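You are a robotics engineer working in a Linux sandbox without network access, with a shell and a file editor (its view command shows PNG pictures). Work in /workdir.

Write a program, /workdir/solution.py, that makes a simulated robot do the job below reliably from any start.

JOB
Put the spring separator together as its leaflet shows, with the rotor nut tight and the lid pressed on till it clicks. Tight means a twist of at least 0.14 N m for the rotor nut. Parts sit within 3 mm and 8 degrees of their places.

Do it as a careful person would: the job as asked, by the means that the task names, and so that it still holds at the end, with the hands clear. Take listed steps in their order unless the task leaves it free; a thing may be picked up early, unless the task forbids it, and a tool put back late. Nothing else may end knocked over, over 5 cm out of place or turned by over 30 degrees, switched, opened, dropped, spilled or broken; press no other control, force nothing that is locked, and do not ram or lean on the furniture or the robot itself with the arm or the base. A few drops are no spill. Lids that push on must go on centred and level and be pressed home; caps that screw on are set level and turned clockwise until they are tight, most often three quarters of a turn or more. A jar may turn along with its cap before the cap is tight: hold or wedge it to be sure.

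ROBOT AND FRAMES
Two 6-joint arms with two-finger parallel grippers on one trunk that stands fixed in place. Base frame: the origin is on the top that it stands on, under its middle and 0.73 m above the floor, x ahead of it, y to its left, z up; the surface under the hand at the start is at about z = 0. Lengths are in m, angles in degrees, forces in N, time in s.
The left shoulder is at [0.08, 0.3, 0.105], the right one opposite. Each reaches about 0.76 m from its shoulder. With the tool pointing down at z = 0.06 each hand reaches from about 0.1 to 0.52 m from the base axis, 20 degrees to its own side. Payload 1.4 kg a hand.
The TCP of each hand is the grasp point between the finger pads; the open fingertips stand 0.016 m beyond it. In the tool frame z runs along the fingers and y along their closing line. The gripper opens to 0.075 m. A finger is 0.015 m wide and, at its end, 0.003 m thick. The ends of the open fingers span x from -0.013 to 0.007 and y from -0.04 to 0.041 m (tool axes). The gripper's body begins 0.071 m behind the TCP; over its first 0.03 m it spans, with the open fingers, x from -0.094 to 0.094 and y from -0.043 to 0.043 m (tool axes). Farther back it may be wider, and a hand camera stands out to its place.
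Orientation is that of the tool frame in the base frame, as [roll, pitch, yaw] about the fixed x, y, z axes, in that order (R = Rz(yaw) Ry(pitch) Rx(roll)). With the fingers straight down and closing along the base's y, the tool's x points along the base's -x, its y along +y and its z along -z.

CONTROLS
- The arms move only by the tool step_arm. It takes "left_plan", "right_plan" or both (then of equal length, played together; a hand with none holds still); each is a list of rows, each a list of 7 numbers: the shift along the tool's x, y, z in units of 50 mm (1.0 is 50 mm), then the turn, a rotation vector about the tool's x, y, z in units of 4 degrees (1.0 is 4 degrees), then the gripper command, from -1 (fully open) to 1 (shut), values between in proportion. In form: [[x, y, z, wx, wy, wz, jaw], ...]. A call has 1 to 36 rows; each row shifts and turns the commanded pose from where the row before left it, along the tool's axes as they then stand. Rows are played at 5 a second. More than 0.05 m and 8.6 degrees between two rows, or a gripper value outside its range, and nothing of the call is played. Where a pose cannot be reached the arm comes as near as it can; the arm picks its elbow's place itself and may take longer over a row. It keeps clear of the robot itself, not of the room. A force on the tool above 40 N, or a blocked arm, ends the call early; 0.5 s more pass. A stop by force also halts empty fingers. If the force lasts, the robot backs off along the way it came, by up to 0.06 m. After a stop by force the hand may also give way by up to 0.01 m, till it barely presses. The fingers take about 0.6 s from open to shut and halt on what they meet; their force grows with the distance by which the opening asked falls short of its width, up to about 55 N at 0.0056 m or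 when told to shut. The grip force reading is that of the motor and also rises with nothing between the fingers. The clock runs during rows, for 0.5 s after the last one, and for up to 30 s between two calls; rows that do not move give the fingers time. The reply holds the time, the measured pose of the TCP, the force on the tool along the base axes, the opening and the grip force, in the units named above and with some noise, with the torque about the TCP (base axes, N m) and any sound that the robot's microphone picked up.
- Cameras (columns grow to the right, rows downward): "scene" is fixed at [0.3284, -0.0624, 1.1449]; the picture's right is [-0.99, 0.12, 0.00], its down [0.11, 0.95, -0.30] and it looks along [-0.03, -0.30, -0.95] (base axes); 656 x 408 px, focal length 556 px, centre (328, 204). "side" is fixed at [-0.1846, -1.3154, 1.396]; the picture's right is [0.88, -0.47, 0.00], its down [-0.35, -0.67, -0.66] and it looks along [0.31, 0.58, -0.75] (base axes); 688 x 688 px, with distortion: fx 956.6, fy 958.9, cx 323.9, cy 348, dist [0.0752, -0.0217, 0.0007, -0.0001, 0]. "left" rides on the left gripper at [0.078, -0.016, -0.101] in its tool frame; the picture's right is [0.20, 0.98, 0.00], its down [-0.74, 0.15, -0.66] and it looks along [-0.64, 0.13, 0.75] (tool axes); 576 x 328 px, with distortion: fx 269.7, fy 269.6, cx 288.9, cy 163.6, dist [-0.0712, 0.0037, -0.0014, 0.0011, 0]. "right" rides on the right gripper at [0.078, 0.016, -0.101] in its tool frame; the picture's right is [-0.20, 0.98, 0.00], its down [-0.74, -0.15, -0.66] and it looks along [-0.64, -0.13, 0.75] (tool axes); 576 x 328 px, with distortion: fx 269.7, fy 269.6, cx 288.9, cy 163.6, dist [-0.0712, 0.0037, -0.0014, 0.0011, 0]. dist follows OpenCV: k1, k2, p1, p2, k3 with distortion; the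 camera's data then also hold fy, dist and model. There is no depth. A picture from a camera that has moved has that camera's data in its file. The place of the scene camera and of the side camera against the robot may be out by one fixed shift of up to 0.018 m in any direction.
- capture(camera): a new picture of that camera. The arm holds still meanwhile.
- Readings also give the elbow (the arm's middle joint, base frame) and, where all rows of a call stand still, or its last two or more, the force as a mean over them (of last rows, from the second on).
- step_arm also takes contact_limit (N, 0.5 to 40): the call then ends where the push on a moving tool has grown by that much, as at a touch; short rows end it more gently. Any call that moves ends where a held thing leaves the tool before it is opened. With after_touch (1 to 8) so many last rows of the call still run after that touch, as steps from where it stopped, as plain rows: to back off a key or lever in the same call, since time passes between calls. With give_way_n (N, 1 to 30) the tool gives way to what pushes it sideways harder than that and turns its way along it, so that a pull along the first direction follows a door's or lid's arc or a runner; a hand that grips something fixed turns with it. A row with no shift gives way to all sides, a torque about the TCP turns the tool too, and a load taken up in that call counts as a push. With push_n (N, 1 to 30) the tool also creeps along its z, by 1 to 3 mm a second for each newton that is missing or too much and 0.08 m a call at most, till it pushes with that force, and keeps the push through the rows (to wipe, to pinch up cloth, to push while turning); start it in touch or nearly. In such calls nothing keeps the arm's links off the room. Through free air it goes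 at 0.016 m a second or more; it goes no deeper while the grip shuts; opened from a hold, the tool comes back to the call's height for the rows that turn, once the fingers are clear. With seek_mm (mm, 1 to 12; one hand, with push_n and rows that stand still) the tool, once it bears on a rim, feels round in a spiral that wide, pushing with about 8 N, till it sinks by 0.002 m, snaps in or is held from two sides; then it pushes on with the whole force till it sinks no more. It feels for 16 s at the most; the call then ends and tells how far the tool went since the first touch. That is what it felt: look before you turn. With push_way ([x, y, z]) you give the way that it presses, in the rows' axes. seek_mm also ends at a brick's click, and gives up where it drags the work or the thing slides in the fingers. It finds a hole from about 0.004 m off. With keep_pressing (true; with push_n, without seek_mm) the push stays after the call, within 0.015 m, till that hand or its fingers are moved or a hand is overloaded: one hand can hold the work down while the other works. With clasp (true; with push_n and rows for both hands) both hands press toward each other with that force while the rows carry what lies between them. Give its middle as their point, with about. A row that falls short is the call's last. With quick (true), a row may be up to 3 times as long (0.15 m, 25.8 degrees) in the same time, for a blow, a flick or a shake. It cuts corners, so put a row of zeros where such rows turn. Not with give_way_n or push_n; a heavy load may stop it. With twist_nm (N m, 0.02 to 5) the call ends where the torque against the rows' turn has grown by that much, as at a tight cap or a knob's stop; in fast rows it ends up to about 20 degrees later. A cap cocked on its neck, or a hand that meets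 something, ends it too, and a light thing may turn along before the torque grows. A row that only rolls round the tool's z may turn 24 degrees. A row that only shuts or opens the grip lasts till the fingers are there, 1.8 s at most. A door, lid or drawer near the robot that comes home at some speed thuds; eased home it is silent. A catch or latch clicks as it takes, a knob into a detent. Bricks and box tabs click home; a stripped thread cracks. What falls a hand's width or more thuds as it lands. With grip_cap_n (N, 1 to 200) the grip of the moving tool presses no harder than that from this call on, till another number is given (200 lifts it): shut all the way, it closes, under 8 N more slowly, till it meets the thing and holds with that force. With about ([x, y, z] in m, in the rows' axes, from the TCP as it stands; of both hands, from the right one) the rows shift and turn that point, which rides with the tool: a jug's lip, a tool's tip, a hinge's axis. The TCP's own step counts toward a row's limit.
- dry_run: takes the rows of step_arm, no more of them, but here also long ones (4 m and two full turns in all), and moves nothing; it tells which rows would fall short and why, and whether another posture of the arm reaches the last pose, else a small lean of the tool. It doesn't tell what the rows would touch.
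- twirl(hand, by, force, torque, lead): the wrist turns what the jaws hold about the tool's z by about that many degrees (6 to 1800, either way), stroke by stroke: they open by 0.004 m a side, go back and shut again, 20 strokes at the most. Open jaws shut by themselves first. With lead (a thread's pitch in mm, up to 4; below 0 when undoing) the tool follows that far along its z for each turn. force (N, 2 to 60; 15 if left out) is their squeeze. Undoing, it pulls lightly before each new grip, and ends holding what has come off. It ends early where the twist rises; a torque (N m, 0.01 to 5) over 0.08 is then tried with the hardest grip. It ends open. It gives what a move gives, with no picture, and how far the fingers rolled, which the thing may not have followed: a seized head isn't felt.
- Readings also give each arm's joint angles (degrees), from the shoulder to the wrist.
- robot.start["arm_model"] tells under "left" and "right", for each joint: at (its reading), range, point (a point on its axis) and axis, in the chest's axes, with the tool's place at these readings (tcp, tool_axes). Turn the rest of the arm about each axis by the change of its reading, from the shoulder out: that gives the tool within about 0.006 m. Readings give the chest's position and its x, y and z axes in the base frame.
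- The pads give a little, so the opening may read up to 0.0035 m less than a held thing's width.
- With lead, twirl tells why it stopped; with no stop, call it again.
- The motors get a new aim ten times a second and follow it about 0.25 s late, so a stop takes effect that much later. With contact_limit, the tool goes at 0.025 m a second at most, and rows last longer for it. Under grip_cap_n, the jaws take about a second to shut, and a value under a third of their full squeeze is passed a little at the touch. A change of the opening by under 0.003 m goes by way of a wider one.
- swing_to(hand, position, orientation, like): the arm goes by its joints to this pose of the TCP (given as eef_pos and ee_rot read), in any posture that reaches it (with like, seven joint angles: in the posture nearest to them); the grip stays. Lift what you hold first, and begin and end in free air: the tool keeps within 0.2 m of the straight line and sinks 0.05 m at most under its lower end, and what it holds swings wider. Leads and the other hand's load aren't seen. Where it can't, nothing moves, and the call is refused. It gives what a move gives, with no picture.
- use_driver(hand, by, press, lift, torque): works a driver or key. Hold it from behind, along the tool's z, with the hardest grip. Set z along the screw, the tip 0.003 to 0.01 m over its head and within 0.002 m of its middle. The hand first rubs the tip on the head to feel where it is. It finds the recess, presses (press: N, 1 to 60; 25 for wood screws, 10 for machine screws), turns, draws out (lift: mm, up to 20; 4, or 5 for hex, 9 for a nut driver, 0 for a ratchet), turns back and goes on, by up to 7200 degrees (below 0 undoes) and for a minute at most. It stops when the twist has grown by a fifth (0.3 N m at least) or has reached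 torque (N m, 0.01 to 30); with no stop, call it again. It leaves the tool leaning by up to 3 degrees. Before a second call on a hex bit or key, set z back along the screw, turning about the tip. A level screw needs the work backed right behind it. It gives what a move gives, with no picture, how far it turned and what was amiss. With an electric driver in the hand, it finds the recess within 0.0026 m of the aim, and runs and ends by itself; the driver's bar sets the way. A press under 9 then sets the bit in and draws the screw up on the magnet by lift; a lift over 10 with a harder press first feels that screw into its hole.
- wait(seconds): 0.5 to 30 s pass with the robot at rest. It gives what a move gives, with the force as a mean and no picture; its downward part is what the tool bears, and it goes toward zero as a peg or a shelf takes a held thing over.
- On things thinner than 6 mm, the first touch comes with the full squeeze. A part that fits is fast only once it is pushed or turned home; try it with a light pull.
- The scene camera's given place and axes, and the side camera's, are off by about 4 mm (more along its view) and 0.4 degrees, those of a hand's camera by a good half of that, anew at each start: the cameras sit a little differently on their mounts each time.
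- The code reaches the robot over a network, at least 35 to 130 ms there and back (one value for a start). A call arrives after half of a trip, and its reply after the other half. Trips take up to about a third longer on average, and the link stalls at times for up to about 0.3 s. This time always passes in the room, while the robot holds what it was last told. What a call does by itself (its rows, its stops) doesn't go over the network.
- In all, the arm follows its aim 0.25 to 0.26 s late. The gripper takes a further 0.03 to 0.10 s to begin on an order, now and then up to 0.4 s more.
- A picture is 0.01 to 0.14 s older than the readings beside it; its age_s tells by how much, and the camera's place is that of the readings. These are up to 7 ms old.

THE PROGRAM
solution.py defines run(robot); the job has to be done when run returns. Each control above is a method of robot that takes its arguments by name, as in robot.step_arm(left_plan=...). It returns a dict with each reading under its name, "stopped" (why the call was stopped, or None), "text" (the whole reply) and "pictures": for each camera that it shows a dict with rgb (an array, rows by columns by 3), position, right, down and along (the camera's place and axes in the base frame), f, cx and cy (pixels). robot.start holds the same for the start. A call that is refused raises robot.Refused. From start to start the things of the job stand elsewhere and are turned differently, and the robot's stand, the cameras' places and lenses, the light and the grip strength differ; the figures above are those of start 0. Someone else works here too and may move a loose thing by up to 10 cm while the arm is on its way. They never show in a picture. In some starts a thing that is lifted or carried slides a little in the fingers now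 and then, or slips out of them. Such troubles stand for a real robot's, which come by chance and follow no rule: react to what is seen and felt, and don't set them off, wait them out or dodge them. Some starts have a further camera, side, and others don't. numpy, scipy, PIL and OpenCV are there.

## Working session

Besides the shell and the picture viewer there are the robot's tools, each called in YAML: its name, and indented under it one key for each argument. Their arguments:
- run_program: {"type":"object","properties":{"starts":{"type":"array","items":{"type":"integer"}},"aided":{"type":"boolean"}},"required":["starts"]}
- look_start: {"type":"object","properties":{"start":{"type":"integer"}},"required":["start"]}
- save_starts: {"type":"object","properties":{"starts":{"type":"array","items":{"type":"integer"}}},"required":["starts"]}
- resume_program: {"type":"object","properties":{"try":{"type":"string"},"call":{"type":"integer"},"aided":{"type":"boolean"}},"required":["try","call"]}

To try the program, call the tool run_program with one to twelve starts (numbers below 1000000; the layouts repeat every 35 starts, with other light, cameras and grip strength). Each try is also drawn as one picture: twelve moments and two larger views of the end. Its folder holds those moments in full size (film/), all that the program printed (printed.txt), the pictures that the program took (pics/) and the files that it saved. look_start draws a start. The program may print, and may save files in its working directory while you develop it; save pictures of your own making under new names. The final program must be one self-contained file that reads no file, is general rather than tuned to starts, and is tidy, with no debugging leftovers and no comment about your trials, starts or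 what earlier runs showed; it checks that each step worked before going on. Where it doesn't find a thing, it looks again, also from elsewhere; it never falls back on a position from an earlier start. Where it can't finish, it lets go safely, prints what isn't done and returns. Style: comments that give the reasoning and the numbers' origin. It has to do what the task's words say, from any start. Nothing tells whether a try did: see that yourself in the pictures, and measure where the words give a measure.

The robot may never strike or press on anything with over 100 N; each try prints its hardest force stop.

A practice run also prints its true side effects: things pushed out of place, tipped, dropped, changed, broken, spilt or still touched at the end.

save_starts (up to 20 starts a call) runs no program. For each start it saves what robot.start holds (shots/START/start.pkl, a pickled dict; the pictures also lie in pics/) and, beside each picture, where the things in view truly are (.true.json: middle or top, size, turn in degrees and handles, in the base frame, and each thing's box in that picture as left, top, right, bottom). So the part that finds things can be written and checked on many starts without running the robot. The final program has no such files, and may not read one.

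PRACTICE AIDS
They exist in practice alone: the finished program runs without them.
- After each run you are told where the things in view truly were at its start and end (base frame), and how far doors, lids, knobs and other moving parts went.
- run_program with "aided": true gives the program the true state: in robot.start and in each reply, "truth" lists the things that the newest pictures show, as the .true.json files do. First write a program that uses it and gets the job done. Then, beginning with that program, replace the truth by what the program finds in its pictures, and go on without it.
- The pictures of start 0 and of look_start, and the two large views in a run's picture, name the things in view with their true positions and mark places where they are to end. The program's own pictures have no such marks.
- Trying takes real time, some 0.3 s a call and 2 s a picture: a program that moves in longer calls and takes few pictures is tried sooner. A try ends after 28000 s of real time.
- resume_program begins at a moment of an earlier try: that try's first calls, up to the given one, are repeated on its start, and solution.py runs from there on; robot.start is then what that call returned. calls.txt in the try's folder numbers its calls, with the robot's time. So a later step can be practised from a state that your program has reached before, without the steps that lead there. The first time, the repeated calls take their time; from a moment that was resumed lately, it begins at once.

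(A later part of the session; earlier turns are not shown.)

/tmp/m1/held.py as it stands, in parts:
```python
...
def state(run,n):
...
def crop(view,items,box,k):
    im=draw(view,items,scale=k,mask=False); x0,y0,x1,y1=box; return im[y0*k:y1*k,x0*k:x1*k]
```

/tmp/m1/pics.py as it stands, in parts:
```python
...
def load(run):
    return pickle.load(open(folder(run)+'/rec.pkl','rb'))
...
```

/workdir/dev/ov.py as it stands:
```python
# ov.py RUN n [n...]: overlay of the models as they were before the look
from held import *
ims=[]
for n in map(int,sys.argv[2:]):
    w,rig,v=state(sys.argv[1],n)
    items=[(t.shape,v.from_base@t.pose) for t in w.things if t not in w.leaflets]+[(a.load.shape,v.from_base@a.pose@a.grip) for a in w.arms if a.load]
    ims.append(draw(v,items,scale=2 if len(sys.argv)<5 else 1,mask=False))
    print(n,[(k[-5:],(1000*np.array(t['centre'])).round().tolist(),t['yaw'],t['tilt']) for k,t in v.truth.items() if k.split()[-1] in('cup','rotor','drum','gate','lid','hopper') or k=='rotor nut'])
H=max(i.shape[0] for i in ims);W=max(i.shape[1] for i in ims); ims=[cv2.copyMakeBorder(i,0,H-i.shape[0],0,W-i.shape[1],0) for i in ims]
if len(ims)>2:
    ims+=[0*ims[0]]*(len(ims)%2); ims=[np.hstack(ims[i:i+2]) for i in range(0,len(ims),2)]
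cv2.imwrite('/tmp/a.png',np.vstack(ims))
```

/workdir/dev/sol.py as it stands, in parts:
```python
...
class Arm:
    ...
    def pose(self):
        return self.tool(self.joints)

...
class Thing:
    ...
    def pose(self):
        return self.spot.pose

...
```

```bash
cd /workdir; sed -n 380,560p runs/029_start18/log.txt | cut -c1-210
```

```text
look right h cup 0.52 lid 0.48 opper 0.53
  load drum NOT SEEN [np.float64(0.25), np.float64(0.23), np.float64(0.23)]
   hover 54.0 [ 0.15 -1.35 54.41  1.55  0.26 -0.05] F [-1.4  1.3 -1.4] M [-0.03  0.    0.02] lag [-0.05 -0.05  0.03  0.04 -0.05 -0.03] open 23.6
   hover 15.0 [-0.21  0.73 14.19  0.08 -0.05 -0.05] F [-0.9 -0.3 -1.5] M [0.   0.   0.06] lag [ 0.02  0.01  0.04 -0.07  0.01  0.04] open 23.6
[276]
look right r nut 0.53 lid 0.65 opper 0.60
  load drum NOT SEEN [np.float64(0.26), np.float64(0.25), np.float64(0.25)]
   hover 11.5 [ 0.3   0.85 12.38  0.08 -0.04 -0.14] F [-0.4 -0.2 -0.5] M [-0.01 -0.02 -0.03] lag [-0.    0.02 -0.09  0.05  0.01  0.04] open 23.6
   hover 10.0 [-0.58 -0.29  9.45 -0.11  0.07 -0.08] F [ 0.5 -0.1 -0.9] M [-0.01  0.02  0.01] lag [ 0.02  0.01  0.03  0.   -0.01  0.05] open 23.6
   hover 9.5 [-0.48 -0.29  9.45 -0.11  0.07 -0.08] F [ 0.5 -0.8 -1.3] M [0.01 0.   0.01] lag [ 0.01  0.01 -0.    0.04 -0.01  0.04] open 23.6
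   hover 9.5 [ 0.49 -0.19  9.05 -0.12 -0.15  0.1 ] F [ 1.1  0.7 -0.8] M [-0.03 -0.01 -0.01] lag [ 0.01  0.03 -0.01  0.    0.05 -0.03] open 23.6
   hover 9.5 [ 0.22 -0.39  9.24 -0.11 -0.05  0.11] F [-1.   0.3 -2.5] M [-0.02  0.01  0.  ] lag [-0.    0.02 -0.    0.01  0.02 -0.04] open 23.6
   down [-0.13  0.57  4.47  0.08  0.05  0.07] F [ 0.8 -0.2 -0.4] M [-0.01  0.06  0.04] lag [ 0.    0.04 -0.25  0.12 -0.06 -0.07] open 23.6
   press 2.5 [ 0.39  0.27  3.8   0.28  0.04 -0.08] F [-0.8 -0.5  0.5] M [ 0.07 -0.05  0.  ] lag [-0.12 -0.73 -0.22 -0.17 -0.86 -0.11] open 23.6
   press 4.0 [-0.41  0.09  3.27  0.09  0.15 -0.13] F [-5.4  1.  -1.5] M [ 0.28 -0.13  0.03] lag [-0.04 -0.86 -0.48 -0.06 -1.43 -0.01] open 23.6
   press 7.0 [-0.43  0.42  2.05 -0.1   0.17 -0.28] F [-1.1 -0.5  3.9] M [ 0.47 -0.27 -0.02] lag [-0.03 -1.17 -1.07  0.03 -2.39  0.11] open 23.6
seated drum [-1.2   0.67  2.03  0.7   0.62 -0.15]
[293]
    track gate rest share 0.39 merit 0.35 chi 0.9
look right r nut 0.59 drum 0.57  gate 0.48 lid 0.50 opper 0.58
released drum [-1.43  0.21  0.19  0.17 -0.31  0.46]
CKPT 293
ERRAND right chute gate seat w 11.2 gap 27.2 down 0.89 cam 10 t 533.3
way right 3 30 [np.int32(0), np.int32(25), 1] 0.0
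[295]
look right  rest 0.48  gate 0.45 lid 0.64
shut [ 0.54  0.05  0.59  0.28 -0.02  0.08] 10.9 [ 0.93 -0.36 -0.35  0.29 -0.12  0.09]
[300]
look right base 0.40  rest 0.44 lid 0.64
  load chute gate merit 0.62 share 0.48 chi 55.6 off anchor [-1.73 -0.05  0.09  0.13 -2.91 -0.06] open 10.9
  load chute gate merit 0.62 share 0.48 chi 13.8 off anchor [-4.26 -0.05  1.27  0.44 -9.48  0.01] open 10.9
way right 29 32 [np.int32(0), np.int32(6), 1] 0.0
[302]
    track drum share 0.75 merit 0.30 chi 2.4
look right opper 0.58
  load chute gate merit 0.63 share 0.51 chi 5.8 off anchor [ 0.32 -0.69  0.18  0.38 -0.    0.46] open 10.9
   hover 30.0 [ 0.56  0.14 31.49  0.13  0.09 -0.32] F [0.6 0.  0.4] M [-0.02 -0.02 -0.02] lag [-0.02 -0.02 -0.06  0.03  0.04  0.08] open 10.9
   hover 25.5 [-0.37  0.18 26.   -0.1  -0.17  0.36] F [-0.6 -1.3 -2.7] M [ 0.05 -0.08  0.03] lag [ 0.02  0.04 -0.08  0.07 -0.03 -0.1 ] open 10.9
[305]
    track drum share 0.79 merit 0.26 chi 2.0
look right opper 0.55
  load chute gate merit 0.65 share 0.51 chi 2.7 off anchor [-0.26 -0.5  -0.21  0.34 -0.32 -0.22] open 10.9
   hover 22.0 [-0.44 -0.06 21.93  0.15 -0.2   0.35] F [-1.9 -0.4  0.2] M [0.02 0.13 0.05] lag [ 0.01 -0.05  0.06 -0.04 -0.04 -0.1 ] open 10.9
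   hover 20.5 [ 1.13 -0.25 20.51  0.06 -0.15 -0.44] F [3.  0.  0.8] M [-0.01 -0.06 -0.08] lag [ 0.01 -0.05  0.04 -0.04  0.14  0.06] open 10.9
   hover 20.0 [ 0.9  -0.13 20.58  0.07  0.01 -0.11] F [0.  0.9 1. ] M [0.01 0.05 0.  ] lag [-0.07 -0.01 -0.02  0.02 -0.03 -0.02] open 10.9
   hover 20.0 [ 0.47  0.19 20.38  0.07  0.01 -0.01] F [ 0.2 -0.9  0.6] M [-0.01  0.04 -0.01] lag [-0.04  0.   -0.01 -0.01 -0.04 -0.02] open 10.9
   hover 20.0 [ 0.04  0.3  20.39  0.07  0.01 -0.01] F [ 0.  -0.5  1.4] M [0.   0.05 0.01] lag [-0.    0.   -0.01 -0.01 -0.01  0.01] open 10.9
[312]
    track drum share 0.80 merit 0.27 chi 1.2
look right h cup 0.63 opper 0.57
  load chute gate merit 0.71 share 0.50 chi 17.9 off anchor [-1.2  -0.65 -0.39  0.35 -2.04  0.48] open 10.9
   slot 1.0 [ 0.89  4.47 20.58  2.25  0.   -0.85] F [-0.4  0.9 -0.3] M [-0.03 -0.08 -0.08] lag [ 0.25  0.13 -0.04 -0.31  0.37  0.15] open 10.9
   drum [-0.   -0.01  0.02  0.    0.   -0.  ]
[314]
search seat drum merit 0.18 share 0.82
   hover 25.5 [-1.38 -0.6  24.6  -0.18  0.47  0.34] F [-1.1  1.3 -2.4] M [-0.05 -0.02 -0.07] lag [-0.06  0.03  0.01  0.06 -0.2  -0.01] open 10.9
[316]
    track drum share 0.82 merit 0.28 chi 0.8
look right h cup 0.66 opper 0.52
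  load chute gate merit 0.66 share 0.51 chi 2.3 off anchor [-0.24 -0.47 -0.17  0.35 -0.34 -0.33] open 10.9
   hover 22.0 [-0.75 -1.01 21.97 -0.36 -0.16  0.38] F [3.6 0.2 2.3] M [-0.02  0.09 -0.04] lag [ 0.04  0.02 -0.08  0.18 -0.01 -0.11] open 10.9
   hover 20.5 [-1.18  0.28 21.53  0.09  0.19  0.06] F [1.4 0.9 1. ] M [-0.04  0.01 -0.02] lag [ 0.05 -0.02 -0.04  0.03 -0.02  0.07] open 10.9
   hover 20.0 [ 0.16  1.18 21.43  0.4   0.26 -0.08] F [1.  1.  1.6] M [-0.01  0.03 -0.04] lag [-0.06 -0.01 -0.01 -0.09 -0.1   0.06] open 10.9
   hover 20.0 [-0.59  1.15 21.12  0.27  0.04  0.  ] F [-0.6 -0.1  1.5] M [ 0.05  0.15 -0.01] lag [ 0.05 -0.   -0.01 -0.07  0.02  0.06] open 10.9
   hover 20.0 [ 0.5   1.12 21.08  0.46 -0.07  0.02] F [ 0.7 -0.2  1.6] M [ 0.04  0.05 -0.02] lag [-0.04 -0.04  0.04 -0.14 -0.05 -0.01] open 10.9
   hover 20.0 [ 0.5   1.02 21.18  0.46 -0.07  0.02] F [ 0.2  1.7 -0.7] M [-0.05 -0.04 -0.05] lag [-0.04 -0.04  0.04 -0.13 -0.05 -0.01] open 10.9
[324]
look right h cup 0.63 drum 0.40 opper 0.60
  load chute gate merit 0.57 share 0.48 chi 6.6 off anchor [ 0.63  0.21  0.19  0.03  1.15 -0.5 ] open 10.9
   slot 1.0 [-0.59  1.57 19.94 -0.76 -0.31 -0.12] F [-1.1  0.7  0.1] M [-0.02 -0.05 -0.05] lag [ 0.04  0.08  0.02 -0.38  0.16  0.1 ] open 10.9
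   drum [ 0.59 -0.07 -0.22  0.09  0.08  0.12]
[326]
    track drum share 0.80 merit 0.43 chi 425.7
look right h cup 0.62 drum 0.43 opper 0.58
  load chute gate merit 0.58 share 0.46 chi 13.4 off anchor [ 1.24  0.18  0.67  0.09  1.49 -0.7 ] open 10.9
   slot 2.5 [-0.86  1.13 19.18  1.2  -2.91 -0.99] F [ 0.2 -0.4  2. ] M [ 0.    0.04 -0.03] lag [ 0.09  0.25 -0.18 -0.15  0.13  0.04] open 10.9
   drum [ 0.71 -0.99  1.66 -1.22  2.53  0.98]
[328]
search seat drum merit 0.37 share 0.80
   hover 25.5 [-1.03 -3.64 20.33 -0.83  0.52 -0.15] F [-0.1  1.3 -1.2] M [ 0.01  0.01 -0.06] lag [-0.04 -0.04  0.19  0.13 -0.04  0.04] open 10.9
[330]
    track drum share 0.80 merit 0.46 chi 476.5
look right h cup 0.72 drum 0.46 opper 0.58
  load chute gate merit 0.56 share 0.49 chi 9.6 off anchor [ 0.75  0.23  0.24  0.08  1.36 -0.65] open 10.9
   hover 22.0 [-0.51 -1.43 22.76 -0.35  0.16  0.26] F [ 1.5 -1.   1.1] M [0.07 0.03 0.02] lag [-0.06  0.01 -0.14  0.26 -0.11 -0.07] open 10.9
   hover 20.5 [-0.19 -0.76 20.7  -0.25  0.14  0.26] F [ 0.  -0.1  0.5] M [0.01 0.02 0.02] lag [-0.07  0.04 -0.09  0.16 -0.13 -0.08] open 10.9
   hover 20.0 [ 0.8  -0.21 19.23 -0.1  -0.21 -0.32] F [-1.   3.1 -2.7] M [-0.03 -0.05 -0.08] lag [ 0.05 -0.01  0.04 -0.03  0.16  0.03] open 10.9
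   hover 20.0 [-0.18 -0.11 18.69 -0.19 -0.2  -0.12] F [-0.9 -0.7  0.1] M [0.02 0.   0.08] lag [ 0.1   0.01  0.05 -0.03  0.16  0.02] open 10.9
[336]
look right h cup 0.65 drum 0.41 opper 0.59
  load chute gate merit 0.56 share 0.49 chi 1.7 off anchor [ 0.08  0.26  0.05  0.23  0.35 -1.36] open 10.9
   slot 1.0 [ 0.3   2.32 19.04  1.5  -0.69  0.24] F [ 0.   1.9 -0.1] M [0.   0.03 0.  ] lag [ 0.07  0.1   0.04 -0.28  0.05  0.11] open 10.9
   drum [-0.05  0.04 -0.   -0.01  0.01 -0.06]
[338]
look right h cup 0.66 drum 0.42 opper 0.57
  load chute gate merit 0.61 share 0.45 chi 22.4 off anchor [ 1.26 -0.43  0.44  0.31  0.98  0.09] open 10.9
   slot 2.5 [ 0.81  2.58 17.37  0.1   1.04 -0.68] F [1.6 0.7 0.9] M [ 0.   -0.01 -0.03] lag [ 0.01  0.13  0.01 -0.36 -0.05  0.  ] open 10.9
   drum [-0.08  0.   -0.   -0.03  0.02 -0.04]
[340]
look right drum 0.42 opper 0.57
  load chute gate merit 0.70 share 0.67 chi 1.8 off anchor [-0.01 -0.48 -0.06  0.34  0.04 -0.31] open 10.9
   slot 4.0 [ 0.14  3.6  18.83  1.49 -0.25  0.27] F [ 1.3 -1.4  2.6] M [0.05 0.02 0.06] lag [ 0.05  0.22 -0.12 -0.25  0.    0.1 ] open 10.9
   drum [-0.25  0.03 -0.04 -0.04  0.01 -0.09]
[342]
    track drum share 0.80 merit 0.43 chi 283.1
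look right h cup 0.66 drum 0.43 opper 0.60
  load chute gate merit 0.54 share 0.42 chi 2.8 off anchor [-0.19  0.26 -0.16  0.2   0.05 -1.54] open 10.9
   slot 5.5 [ 0.56  3.55 19.12  1.43 -3.15  0.92] F [-1.1 -0.4  4.6] M [ 0.04  0.07 -0.02] lag [-0.05  0.04  0.05 -0.48 -0.07 -0.07] open 10.9
   drum [-0.68 -0.02  0.94 -0.27  1.77 -0.05]
[344]
search seat drum merit 0.31 share 0.80
   hover 25.5 [ 0.12 -3.35 21.51 -1.29 -0.05 -0.19] F [-0.3  1.3 -4.4] M [-0.08 -0.08  0.02] lag [ 0.05  0.09 -0.04  0.32  0.17 -0.05] open 10.9
[346]
    track drum share 0.80 merit 0.40 chi 139.7
look right h cup 0.77 drum 0.40 opper 0.59
  load chute gate merit 0.66 share 0.44 chi 18.9 off anchor [ 1.05 -0.47  0.43  0.3   0.7   0.39] open 10.9
   hover 22.0 [-0.83 -2.03 21.33 -0.44  0.73  0.05] F [ 0.5 -1.   1.6] M [-0.01  0.03  0.03] lag [-0.14  0.01 -0.06  0.23 -0.23  0.05] open 10.9
   hover 20.5 [-1.68 -0.36 20.54 -0.1   0.21  0.11] F [-0.9 -1.9  2.8] M [0.04 0.12 0.08] lag [ 0.08 -0.02 -0.02  0.06  0.    0.07] open 10.9
   hover 20.0 [-0.39 -0.19 19.71 -0.24 -0.09  0.  ] F [-1.3 -0.8  0.2] M [0.   0.11 0.  ] lag [ 0.07  0.04 -0.04  0.07  0.08  0.01] open 10.9
[351]
    track drum share 0.80 merit 0.27 chi 0.4
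look right h cup 0.65 opper 0.58
  load chute gate merit 0.68 share 0.64 chi 8.2 off anchor [ 0.52 -0.37  0.04  0.44  0.96 -0.9 ] open 10.9
   slot 1.0 [ 1.92  1.46 18.58  0.13 -1.3   0.25] F [-0.5  1.1 -1.3] M [-0.03 -0.01 -0.02] lag [ 0.05  0.05  0.08 -0.3   0.2   0.12] open 10.9
   drum [-0.01 -0.   -0.01 -0.    0.   -0.  ]
[353]
search seat drum merit 0.38 share 0.80
   hover 25.5 [-0.27 -0.37 24.94 -0.07  0.19 -0.05] F [-2.   0.7 -3.2] M [-0.03 -0.05  0.05] lag [-0.02 -0.01  0.03  0.01 -0.03  0.04] open 10.9
[355]
look right drum 0.45 opper 0.59
  load chute gate merit 0.66 share 0.67 chi 2.1 off anchor [ 0.06 -0.47 -0.02  0.33  0.11 -0.29] open 10.9
   hover 22.0 [ 0.83  0.35 23.54  0.19 -0.01 -0.33] F [-0.7 -0.6 -0.4] M [ 0.   -0.04 -0.01] lag [-0.01 -0.03 -0.05  0.    0.06  0.06] open 10.9
   hover 20.5 [-0.01  0.34 21.27 -0.2   0.09  0.05] F [ 2.4 -1.1  2.6] M [ 0.   -0.01 -0.01] lag [-0.01  0.09 -0.13  0.11 -0.02 -0.01] open 10.9
[359]
look right h cup 0.68 drum 0.41 opper 0.59
  load chute gate merit 0.78 share 0.51 chi 5.8 off anchor [-0.45 -0.66 -0.29  0.34 -0.63  0.39] open 10.9
   slot 1.0 [-0.08  2.43 19.67  1.52  0.5  -0.36] F [-0.4  1.2  1. ] M [ 0.03  0.06 -0.06] lag [-0.02  0.08  0.13 -0.43 -0.08  0.01] open 10.9
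   drum [ 0.15 -0.04 -0.05 -0.01 -0.02 -0.03]
[361]
    track drum share 0.80 merit 0.27 chi 148.0
look right h cup 0.67 opper 0.57
  load chute gate merit 0.66 share 0.51 chi 2.3 off anchor [-0.21 -0.44 -0.18  0.33 -0.25 -0.31] open 10.9
   slot 2.5 [ 0.44  2.31 18.69  0.47 -0.49  0.51] F [-1.   0.8  0.7] M [ 0.01  0.01 -0.01] lag [-0.07  0.06  0.04 -0.33 -0.1   0.01] open 10.9
   drum [ 0.15 -0.04 -0.05 -0.01 -0.02 -0.03]
[363]
search seat drum merit 0.27 share 0.81
   hover 25.5 [-0.25 -0.8  23.73 -0.62  0.14  0.11] F [3.  0.9 2.6] M [ 0.05  0.13 -0.07] lag [-0.01  0.12 -0.06  0.14 -0.03 -0.03] open 10.9
[365]
    track drum share 0.81 merit 0.28 chi 9.3
look right h cup 0.67 opper 0.51
  load chute gate merit 0.78 share 0.49 chi 5.7 off anchor [-0.32 -0.68 -0.09  0.33 -0.67  0.56] open 10.9
   hover 22.0 [-0.68 -0.61 23.82 -0.07  0.34  0.22] F [0.4 0.  1. ] M [0.03 0.02 0.01] lag [-0.08  0.   -0.15  0.19 -0.17 -0.02] open 10.9
   hover 20.5 [ 0.45  0.55 20.65  0.38 -0.08  0.05] F [ 2.8 -0.7  3.8] M [ 0.03  0.12 -0.04] lag [-0.04 -0.06  0.1  -0.15 -0.04 -0.03] open 10.9
   hover 20.0 [ 0.18  0.83 20.53  0.09  0.01  0.12] F [-1.1  0.1  0.4] M [-0.02 -0.01  0.01] lag [-0.03  0.05 -0.04 -0.03 -0.06 -0.03] open 10.9
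   hover 20.0 [-0.03  0.97 20.47  0.19  0.    0.12] F [ 1.  -1.6  2.2] M [-0.02  0.02  0.03] lag [-0.01  0.02 -0.   -0.07 -0.05 -0.02] open 10.9
   hover 20.0 [ 0.13  0.6  20.55  0.1   0.04 -0.27] F [ 0.5 -0.7  0.4] M [0.04 0.04 0.02] lag [ 0.04  0.01 -0.01 -0.04  0.08  0.09] open 10.9
   hover 20.0 [ 0.13  0.6  20.55  0.1   0.04 -0.27] F [ 0.4 -0.4  1.3] M [0.02 0.04 0.04] lag [ 0.04  0.01 -0.01 -0.04  0.08  0.09] open 10.9
[373]
    track drum share 0.81 merit 0.24 chi 1.8
look right h cup 0.67 opper 0.53
  load chute gate merit 0.59 share 0.67 chi 2.5 off anchor [ 0.13 -0.46  0.01  0.34  0.22 -0.37] open 10.9
   slot 1.0 [ 1.25  0.82 19.42 -0.08 -1.58  0.25] F [-0.4  0.4  1.7] M [-0.07 -0.03  0.  ] lag [ 0.08 -0.07  0.13 -0.34  0.22 -0.02] open 10.9
   drum [-0.01 -0.    0.01  0.    0.   -0.  ]
[375]
search seat drum merit 0.29 share 0.81
   hover 25.5 [-0.44 -2.11 22.67 -0.95  0.33  0.15] F [-1.3 -0.2 -1. ] M [-0.04  0.01  0.01] lag [-0.06  0.13 -0.07  0.26 -0.1  -0.05] open 10.9
[377]
    track drum share 0.80 merit 0.27 chi 3.6
look right h cup 0.66 opper 0.53
  load chute gate merit 0.58 share 0.34 chi 2.5 off anchor [-0.2   0.06 -0.1   0.11 -0.37 -0.34] open 10.9
   hover 22.0 [-0.71 -0.03 23.78  0.12  0.38  0.23] F [ 0.8 -0.1  1.2] M [-0.01 -0.01 -0.01] lag [-0.08 -0.01 -0.1   0.1  -0.2  -0.  ] open 10.9
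   hover 20.5 [ 0.   -0.75 20.31 -0.24 -0.04 -0.3 ] F [-2.1 -0.5 -1.4] M [ 0.01  0.12 -0.04] lag [ 0.07 -0.01 -0.03  0.09  0.14  0.07] open 10.9
   hover 20.0 [ 0.43 -0.24 20.08 -0.06 -0.22  0.04] F [0.8 0.4 0.8] M [ 0.    0.03 -0.03] lag [ 0.01 -0.01 -0.01  0.03  0.04 -0.06] open 10.9
[382]
look right h cup 0.67 drum 0.41 opper 0.59
  load chute gate merit 0.75 share 0.49 chi 10.9 off anchor [-0.81 -0.58 -0.37  0.38 -1.35  0.2 ] open 10.9
   slot 1.0 [ 1.02  3.43 19.87  2.01  0.17 -0.78] F [1.1 0.7 2.3] M [ 0.03  0.05 -0.05] lag [ 0.09 -0.01  0.18 -0.49  0.12  0.14] open 10.9
   drum [ 0.07 -0.09  0.03 -0.01  0.   -0.01]
[384]
    track drum share 0.81 merit 0.27 chi 5.1
look right h cup 0.66 opper 0.56
```

```bash
cd /workdir/dev; export OMP_NUM_THREADS=1 OPENBLAS_NUM_THREADS=1; python3 ov.py 29s18 295 300 305 312; cat held.py; cat ../src/p3_view.py
```

```text
295 [('h cup', [348.0, -379.0, 34.0], -114.0, 0), ('rotor', [348.0, -282.0, 86.0], -180.0, 0), (' drum', [348.0, -313.0, 101.0], -90.0, 0), (' gate', [314.0, -515.0, 11.0], -56.0, 90), ('opper', [429.0, -453.0, 23.0], 149.0, 0), ('r nut', [348.0, -282.0, 106.0], -87.0, 0), ('m lid', [180.0, -462.0, 14.0], 117.0, 0)]
300 [('h cup', [348.0, -379.0, 34.0], -114.0, 0), ('rotor', [348.0, -282.0, 86.0], -180.0, 0), (' drum', [348.0, -313.0, 101.0], -90.0, 0), (' gate', [315.0, -514.0, 37.0], -56.0, 90), ('opper', [429.0, -453.0, 23.0], 149.0, 0), ('r nut', [348.0, -282.0, 106.0], -87.0, 0), ('m lid', [180.0, -462.0, 14.0], 117.0, 0)]
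305 [('h cup', [348.0, -379.0, 34.0], -114.0, 0), ('rotor', [348.0, -282.0, 86.0], -180.0, 0), (' drum', [348.0, -313.0, 101.0], -90.0, 0), (' gate', [344.0, -348.0, 142.0], 92.0, 9), ('opper', [429.0, -453.0, 23.0], 149.0, 0), ('r nut', [348.0, -282.0, 106.0], -87.0, 0), ('m lid', [180.0, -462.0, 14.0], 117.0, 0)]
312 [('h cup', [348.0, -379.0, 34.0], -114.0, 0), ('rotor', [348.0, -282.0, 86.0], -180.0, 0), (' drum', [348.0, -313.0, 101.0], -90.0, 0), (' gate', [347.0, -348.0, 136.0], 91.0, 9), ('opper', [429.0, -453.0, 23.0], 149.0, 0), ('r nut', [348.0, -282.0, 106.0], -87.0, 0), ('m lid', [180.0, -462.0, 14.0], 117.0, 0)]
from util import *
from pics import load,image,folder
import sol,glob; sol.VERBOSE=False
class R: pass
def state(run,n):
    s,c=load(run); R.start=s; w=World(R); S=pickle.load(open(folder(run)+'/states.pkl','rb'))[n]
    everything=[w.base,w.rest]+w.leaflets+w.parts
    for r,e in zip(w.arms+w.cameras,S['errors']): r.errors=e
    for t,p in zip(everything,S['poses']):
        if p: t.spot=Spot(p[0],SEATED if p[1] else STANDING); t.seated=p[1]
    for a,(q,o,l,g) in zip(w.arms,S['arms']): a.joints,a.opening,a.load,a.grip=q,o,l and everything[l],g; a.aim=a.chain.forward(q)
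    name,p=list(c[n-1][2]['pictures'].items())[0]; p=dict(p); p['rgb']=cv2.imdecode(p['rgb'],1)
    rig=[r for r in w.arms+w.cameras if r.name==name][0]
    v=w.view(rig,p); v.truth={t['name']:t for t in c[n-1][2].get('truth',[])}
    return w,rig,v
def crop(view,items,box,k):
    im=draw(view,items,scale=k,mask=False); x0,y0,x1,y1=box; return im[y0*k:y1*k,x0*k:x1*k]
# ---------------------------------------------------------------- pictures

# Colours as log(red / green), log(blue / green) and log(green), each less the
# table's in the same picture, which takes out the camera's cast and exposure.
# Each entry holds the middle and the spread of the three.
COLOURS = {
    'blue': ((-0.72, 0.82, -0.6), (0.22, 0.16, 0.8)),
    'orange': ((0.46, -0.65, -0.25), (0.12, 0.35, 0.6)),
    'grey': ((-0.23, 0.27, 0.05), (0.035, 0.045, 0.3)),
    'steel': ((-0.20, 0.24, 0.3), (0.045, 0.055, 0.33)),
    'cream': ((-0.16, 0.135, 0.35), (0.03, 0.04, 0.3)),
    'black': ((-0.18, 0.24, -0.72), (0.055, 0.07, 0.28)),
    'paper': ((-0.20, 0.21, 0.55), (0.04, 0.05, 0.25)),
    'wood': ((0.08, -0.12, -0.15), (0.025, 0.05, 0.4)),
}
FAR = 3000.0  # beyond everything on the table


class View:
    """One picture, taken by `rig` at `joints`. A `pose` is in the camera's frame, a `place` in the base frame."""

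    def __init__(self, picture, rig, joints):
        self.rig, self.joints = rig, joints
        self.rgb = picture['rgb'].astype(np.float32)
        self.size = np.array(self.rgb.shape[1::-1])
        self.focal = np.array([picture['f'], picture.get('fy', picture['f'])])
        self.centre = np.array([picture['cx'], picture['cy']]) - 0.5  # counted from a pixel's middle
        self.lens = np.array(picture.get('dist', np.zeros(5)), float)
        self.robot_depth = np.full(self.rgb.shape[:2], FAR, np.float32)
        self.tints = {}
        self.refresh()

    def refresh(self):
        """Take up what has been learnt of the camera's errors."""
        self.pose = self.rig.camera(self.joints, self.rig.errors)
        self.from_base = inverse(self.pose)

    def project(self, points):
        depth = np.where(points[..., 2] > 10, points[..., 2], np.nan)
        x, y = points[..., 0] / depth, points[..., 1] / depth
        k1, k2, p1, p2, k3 = self.lens
        r = x * x + y * y
        gain = np.where(r < 3, 1 + r * (k1 + r * (k2 + r * k3)), np.nan)  # the lens model folds back far out
        return np.stack([x * gain + 2 * p1 * x * y + p2 * (r + 2 * x * x),
                         y * gain + 2 * p2 * x * y + p1 * (r + 2 * y * y)], -1) * self.focal + self.centre

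    def rays(self, pixels):
        flat = ((np.asarray(pixels, float) - self.centre) / self.focal).reshape(-1, 1, 2)
        flat = cv2.undistortPoints(flat, np.eye(3), self.lens).reshape(-1, 2)
        return unit(np.c_[flat, np.ones(len(flat))])

    def shows(self, points):
        """Which points lie in the picture and not behind the robot."""
        pixels = np.nan_to_num(self.project(points), nan=-1)
        inside = ((pixels > 3) & (pixels < self.size - 4)).all(-1)
        u, v = np.round(pixels * inside[:, None]).astype(int).T
        return inside & (length(points) < self.robot_depth[v, u])

    def cover_balls(self, centres, radii):
        pixels, far = self.project(centres), length(centres)
        for i in np.argsort(-far):
            if far[i] > 2 * radii[i] and np.isfinite(pixels[i]).all():
                size = radii[i] * self.focal[0] / centres[i, 2]
                cv2.circle(self.robot_depth, tuple(pixels[i].astype(int)), int(size) + 1, float(far[i]), -1)

    def cover_block(self, corners, margin):
        pixels = self.project(corners)
        outline = cv2.convexHull(pixels[np.isfinite(pixels).all(1)].astype(np.int32))
        cv2.fillConvexPoly(self.robot_depth, outline, 0)
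        cv2.polylines(self.robot_depth, [outline], True, 0, 2 * margin)

    @cached_property
    def sharp(self):
        """Log brightness, so that an edge counts the same in shade and in sun; 20 keeps the grain of black down."""
        return np.log(cv2.GaussianBlur(self.rgb, (0, 0), 0.6) + 20)

    @cached_property
    def hues(self):
        red, green, blue = np.moveaxis(np.log(cv2.GaussianBlur(self.rgb, (0, 0), 0.9) + 8), -1, 0)
        hues = np.dstack([red - green, blue - green, green])
        spots = apply(self.from_base, TABLE_GRID)
        u, v = np.round(self.project(spots[self.shows(spots)])).astype(int).T
        found = hues[v, u]
        brown = found[(found[:, 0] - found[:, 1] > 0.3) & (np.abs(found[:, 0] - 0.25) < 0.2)]
        return hues - (np.median(brown, 0) if len(brown) > 10 else (0.25, -0.33, 4.7))

    def tint(self, colour):
        """From 0 to 1, how well each pixel has this colour."""
        if colour not in self.tints:
            middle, spread = np.float32(COLOURS[colour])
            off = (((self.hues - middle) / spread) ** 2).sum(-1)
            self.tints[colour] = np.float32((self.robot_depth == FAR) / (1 + (off / 6) ** 3))
        return self.tints[colour]

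    @cached_property
    def ridges(self):
        """From 0 to 1, how clearly an edge crosses each pixel, for eight directions of its normal."""
        image = cv2.GaussianBlur(self.sharp, (0, 0), 0.7)
        gx, gy = cv2.Sobel(image, -1, 1, 0) / 8, cv2.Sobel(image, -1, 0, 1) / 8
        slopes = np.float32([length(gx * np.cos(a) + gy * np.sin(a)) for a in np.arange(8) * np.pi / 8])
        clear = np.maximum(slopes - np.roll(slopes, 4, 0), 0)
        return clear / (clear + 0.04)

    def outline(self, shape, pose, others):
        """The edge points to be seen: on the shape, in the picture, their normals there, and their share of all."""
        eye = inverse(pose)[:3, 3]
        points, tangents = shape.edges(eye)
        # Points closer than two pixels would only repeat each other.
        stride = max(1, round(2 * length(eye - shape.middle) / (shape.pitch * self.focal[0])))
        points, tangents = points[::stride], tangents[::stride]
        keep = np.flatnonzero(~shape.hides(eye, points))
        whole = max(len(keep), 1)
        keep = keep[self.shows(apply(pose, points[keep]))]
        keep = keep[~hidden_by(others, apply(pose, points[keep]))]
        pixels = self.project(apply(pose, points[keep]))
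        along = unit(self.project(apply(pose, points[keep] + 0.1 * tangents[keep])) - pixels)
        return points[keep], pixels, np.c_[-along[:, 1], along[:, 0]], len(keep) / whole

    def slopes(self, pose, points, twists):
        """How the points' pixels move with each twist."""
        return 100 * (self.project(apply(pose @ motion(0.01 * twists), points)) - self.project(apply(pose, points)))

    def sweep(self, thing, pose, others, ways):
        """Slide the model to and fro by two twists; gives the best score (0 to 1) and the pose that has it."""
        points, pixels, normals, share = self.outline(thing.shape, pose, others)
        if len(points) < 12:
            return 0.0, pose
        some = slice(None, None, 1 + len(points) // 150)
        points, pixels, normals = points[some], pixels[some], normals[some]
        slopes = np.nan_to_num(self.slopes(pose, points, ways))
        first, second = (np.linspace(-1, 1, 2 * int(np.clip(length(slope).mean() / 2, 3, 30)) + 1)  # 2 px steps
                         for slope in slopes)
        moves = first[:, None, None, None] * slopes[0] + second[:, None, None] * slopes[1]

        def sample(maps, layer, at):
            u, v = np.moveaxis((moves + at + 0.5).astype(np.int32), -1, 0)
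            return maps[layer, np.clip(v, 0, self.size[1] - 1), np.clip(u, 0, self.size[0] - 1)]

        # The thing's colour should be on the model beside each edge, and not off it.
        back, sides = inverse(pose), (pixels + 2 * normals, pixels - 2 * normals)
        on = thing.shape.hides(back[:3, 3], apply(back, FAR * self.rays(np.vstack(sides))))
        tints = np.concatenate([sample(self.tint(thing.colour)[None], 0, side) for side in sides], -1)
        colour = tints @ np.where(on, 1 / max(on.sum(), 1), -0.7 / max((~on).sum(), 1))
        way = np.round(np.arctan2(normals[:, 1], normals[:, 0]) * 8 / np.pi).astype(int) % 8
        score = 0.65 * sample(self.ridges, way, pixels).mean(-1) + 0.35 * colour
        i, j = np.unravel_index(score.argmax(), score.shape)
        return float(score.max()) * min(1, 0.6 + share), pose @ motion(first[i] * ways[0] + second[j] * ways[1])

    def find_on_table(self, thing, seed, lies, others, reach, swing):
        """The best score and place within `reach` of the seed and a turn of `swing`, in ever finer rounds."""
        place, period = shift(seed) @ lies, thing.period if abs(lies[2, 2]) > 0.99 else 360
        size = thing.shape.radius * self.focal[0] / length(self.pose[:3, 3] - place[:3, 3])
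        step = np.clip(300 / size, 2, 15)  # moves the model's rim by five pixels
        near = 4 * thing.shape.radius / size
        for reach, swing, step in ((reach, swing, 3 * step), (max(reach / 2, near), swing, step),
                                   (near, 0.7 * step, step / 3)):
            count = int(min(swing, period / 2) / step + 0.5)
            pivot = shift((place @ inverse(lies))[:3, 3])
            turned = pivot @ turn(Z, step * np.arange(-count, count + 1)) @ inverse(pivot) @ place
            score, pose = best_of(self.sweep(thing, self.from_base @ T, others, np.c_[reach * T[:2, :3], np.zeros((2, 3))])
                                  for T in turned)
            place = self.pose @ pose
        return score, place

    def find_near(self, thing, pose, others, doubt):
        """The best fit within three standard deviations; `doubt` is the pose's covariance in the thing's frame."""
        points, _, normals, _ = self.outline(thing.shape, pose, others)
        if len(points) < 12:
            return None
        # Search along the ways of being wrong that move the edges most.
        root = np.linalg.cholesky(doubt)
        moves = np.nan_to_num((self.slopes(pose, points, root.T) * normals).sum(-1))
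        ways, sizes, _ = np.linalg.svd(moves, full_matrices=False)
        ways, pixels = 3 * (root @ ways).T, 3 * sizes / np.sqrt(len(points))
        for share, pair, outer in ((1, [0, 1], 2), (0.4, [0, 1], 3), (0.4, [2, 3], 4), (0.15, [0, 1], 5)):
            count = int(min(share * pixels[outer] / 2.5, 5))
            score, pose = best_of(self.sweep(thing, pose @ motion(share * t * ways[outer]), others, share * ways[pair])
                                  for t in np.arange(-count, count + 1) / max(count, 1))
            if pixels[0] < 8:
                break
        return self.align(thing, pose, others, doubt, score)

    def blobs(self, thing, others):
        """Places on the table with much of the thing's colour, the best first."""
        xs, ys = (np.arange(TABLE_GRID[0, i], TABLE_GRID[-1, i], 4) for i in (0, 1))
        height = max(thing.rests[0][2] @ [*thing.shape.middle, 1], 13)  # 13 is over the base's plate and ring
        spots = np.stack(np.meshgrid(xs, ys, height, indexing='ij'), -1).reshape(-1, 3)
        points = apply(self.from_base, spots)
        clear = np.flatnonzero(self.shows(points))
        clear = clear[~hidden_by(others, points[clear])]
        u, v = np.round(self.project(points[clear])).astype(int).T
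        plan = np.zeros((len(xs), len(ys)), np.float32)
        plan.flat[clear] = self.tint(thing.colour)[v, u]
        size = thing.shape.radius / 4
        plan = cv2.GaussianBlur(plan, (0, 0), 0.4 * size) - 0.7 * cv2.GaussianBlur(plan, (0, 0), size)
        window = np.ones((2 * int(0.7 * size) + 1,) * 2)
        peaks = np.flatnonzero((plan == cv2.dilate(plan, window)) & (plan > 0.08))
        return spots[peaks[np.argsort(-plan.flat[peaks])]] * [1, 1, 0]

    def nearest_edges(self, pixels, normals, width):
        """How far along each normal the likeliest edge lies, and how strong it is."""
        t = np.arange(-np.ceil(2.5 * width) - 1, np.ceil(2.5 * width) + 1.01, 0.5)
        profile = 0
        for aside in (-1, 0, 1):
            grid = np.float32((pixels + aside * normals[:, ::-1] * [-1, 1])[:, None] + t[:, None] * normals[:, None])
            profile = profile + cv2.remap(self.sharp, grid, None, cv2.INTER_LINEAR, borderMode=cv2.BORDER_REPLICATE)
        # Back from the log: an edge lies where the plain brightness is half way.
        level = np.exp(profile / 3)
        slope = length((level[:, 2:] - level[:, :-2]) / level.mean(1, keepdims=True))
        before, peak, after, t = slope[:, :-2], slope[:, 1:-1], slope[:, 2:], t[2:-2]
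        merit = np.where((peak >= before) & (peak > after), np.sqrt(peak) * np.exp(-0.5 * (t / width) ** 2), 0)
        pick = np.arange(len(pixels)), merit.argmax(1)
        found = merit[pick] > 0
        bend = np.minimum(before[pick] - 2 * peak[pick] + after[pick], -1e-9)
        return t[pick[1]] + 0.25 * found * (before[pick] - after[pick]) / bend, peak[pick] * found

    def align(self, thing, pose, others, doubt, score):
        """Pull the model onto the picture's edges, to a fraction of a pixel."""
        start, firmness = pose, inverse(doubt)
        for width in (2, 1.5, 1.2, 1, 1):
            points, pixels, normals, share = self.outline(thing.shape, pose, others)
            if len(points) < 12:
                return None
            # The models are true to about half a mm, which from very near is more than a pixel.
            coarse = np.maximum(0.5 * self.focal[0] / length(apply(pose, points)), 1)
            gaps, strength = self.nearest_edges(pixels, normals, width * np.median(coarse))
            gaps /= coarse
            J = np.nan_to_num((self.slopes(pose, points, np.eye(6)) * normals).sum(-1) / coarse).T
            step, home = np.zeros(6), twist_of(inverse(pose) @ start)
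            for _ in range(4):
                weight = np.minimum(strength / 0.12, 1) / (1 + ((gaps - J @ step) / (0.5 * width)) ** 2) / width ** 2
                H, b = J.T @ (J * weight[:, None]), J.T @ (weight * gaps)
                step = np.linalg.solve(H + firmness, b + firmness @ home)
            pose = pose @ motion(step)
        matched = (np.abs(gaps - J @ step) < 0.7) & (strength > 0.03)
        telling = matched[(points[:, 0] > thing.shape.telltale) | thing.seated]
        sure = len(telling) >= min(20, len(points))
        merit = score * min(matched.mean(), 1.3 * telling.mean() if sure else 1)
        # Blur moves an outline by up to a quarter of a mm, which makes the thing seem nearer or farther,
        # and tipped toward the camera: a small one (radius 22) by up to 8 degrees, the drum by a half.
        sight = inverse(pose)[:3, 3] - points.mean(0)
        depth = np.r_[sight, 0, 0, 0] * 0.25 / thing.shape.radius
        tips = adjoint(shift(points.mean(0)))[:, 3:] @ np.cross(unit(sight), np.eye(3)) * (63 / thing.shape.radius) ** 2
        return Fit(self, pose, H, b - H @ step, np.outer(depth, depth) + tips @ tips.T, merit, share, sure)


class Fit(NamedTuple):
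    view: View
    pose: np.ndarray
    H: np.ndarray   # what the edges alone say: a twist x from this pose costs x'Hx - 2b'x
    b: np.ndarray
    slop: np.ndarray  # the covariance of what it may be off by, whatever H says
    merit: float    # right fits have 0.5 to 0.8, wrong ones seldom over 0.35
    share: float    # how much of the thing is in view
    sure: bool      # whether that is enough to tell its turn


def best_of(scored):
    return max(scored, key=lambda pair: pair[0])


def hidden_by(others, points):
    """Which points (camera frame) lie behind one of the other (shape, pose) pairs."""
    hidden, ways = np.zeros(len(points), bool), unit(points)
    for shape, pose in others:
        middle = apply(pose, shape.middle[None])[0]
        near = length(np.cross(ways, middle)) < shape.radius
        if near.any():
            back = inverse(pose)
            hidden[near] |= shape.hides(back[:3, 3], apply(back, points[near]))
    return hidden


# The part of the table that the two arms can reach, every 20 mm.
TABLE_GRID = np.array([(x, y, 0.0) for x in range(-60, 661, 20) for y in range(-720, 501, 20)])
```

View /tmp/a.png

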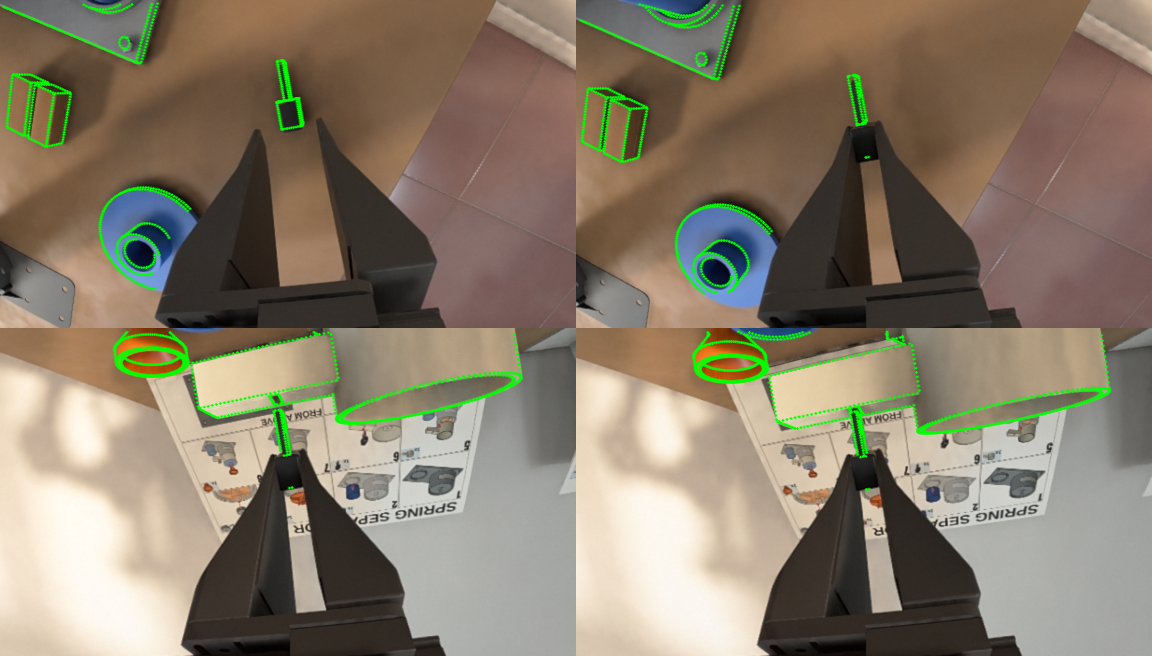

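```bash
cd /workdir/dev; export OMP_NUM_THREADS=1 OPENBLAS_NUM_THREADS=1; cat > t50.py <<'E'
from held import *
ims=[]
for n,box in ((295,(255,45,325,140)),(300,(250,60,320,155)),(305,(245,50,315,145))):
    w,rig,v=state('29s18',n)
    items=[(t.shape,v.from_base@t.pose) for t in w.things if t not in w.leaflets]+[(a.load.shape,v.from_base@a.pose@a.grip) for a in w.arms if a.load]
    x0,y0,x1,y1=box
    a=cv2.resize(v.rgb.astype(np.uint8)[y0:y1,x0:x1,::-1],None,fx=5,fy=5,interpolation=cv2.INTER_CUBIC)
    a=(255*(a/255.)**0.6).astype(np.uint8)
    ims.append(np.vstack([a,crop(v,items,box,5)]))
cv2.imwrite('/tmp/a.png',np.hstack(ims))
E
python3 t50.py; cat util.py | head -40
```

```text
import sys,pickle,time; sys.path.insert(0,'/workdir/dev')
from sol import *
from mont import mont
from lay import things as true_things
np.set_printoptions(linewidth=200,suppress=True,precision=2)
class Fake:
    def __init__(s,i): s.start=pickle.load(open(f'/workdir/shots/{i}/start.pkl','rb'))
    def capture(s,camera): return s.start
NAMES={'catch cup':'catch cup','rotor':'orange rotor','rotor nut':'rotor nut','drum':'separator drum','chute gate':'chute gate','lid':'drum lid','hopper':'feed hopper','gate rest':'gate rest'}
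def true_place(T,name):
    if name=='base':
        r=T['gate rest']['centre']; return shift([1000*r[0]+110,1000*r[1]+70,0])@turn(Z,-90)
    t=T[NAMES[name]]; c=1000*np.array(t['centre']); R=turn(Z,t['yaw'])
    if name=='chute gate': return shift(c)@R@turn(Y,t['tilt'])@shift([0,0,-18.5])
    return shift(c*[1,1,0])@R@shift([-32*(name=='drum'),0,0])
def true_leaflets(T):
    return [shift(1000*np.array(t['centre'])*[1,1,0])@turn(Z,t['yaw']+90)@shift([-96.5,0,0]) for k,t in T.items() if 'leaflet' in k]
def draw(view,items,scale=2,mask=True):
    im=view.rgb[...,::-1].astype(np.uint8).copy()
    if mask: m=view.robot_depth<FAR; im[m]=im[m]//2+np.uint8([60,0,60])
    im=cv2.resize(im,None,fx=scale,fy=scale,interpolation=cv2.INTER_CUBIC)
    for k,(sh,P) in enumerate(items):
        _,uv,_,_=view.outline(sh,P,[o for j,o in enumerate(items) if j!=k])
        for u in uv: cv2.circle(im,tuple(np.round(((u+0.5)*scale-0.5)*16).astype(int)),12,(0,255,0),-1,cv2.LINE_AA,4)
    return im
```

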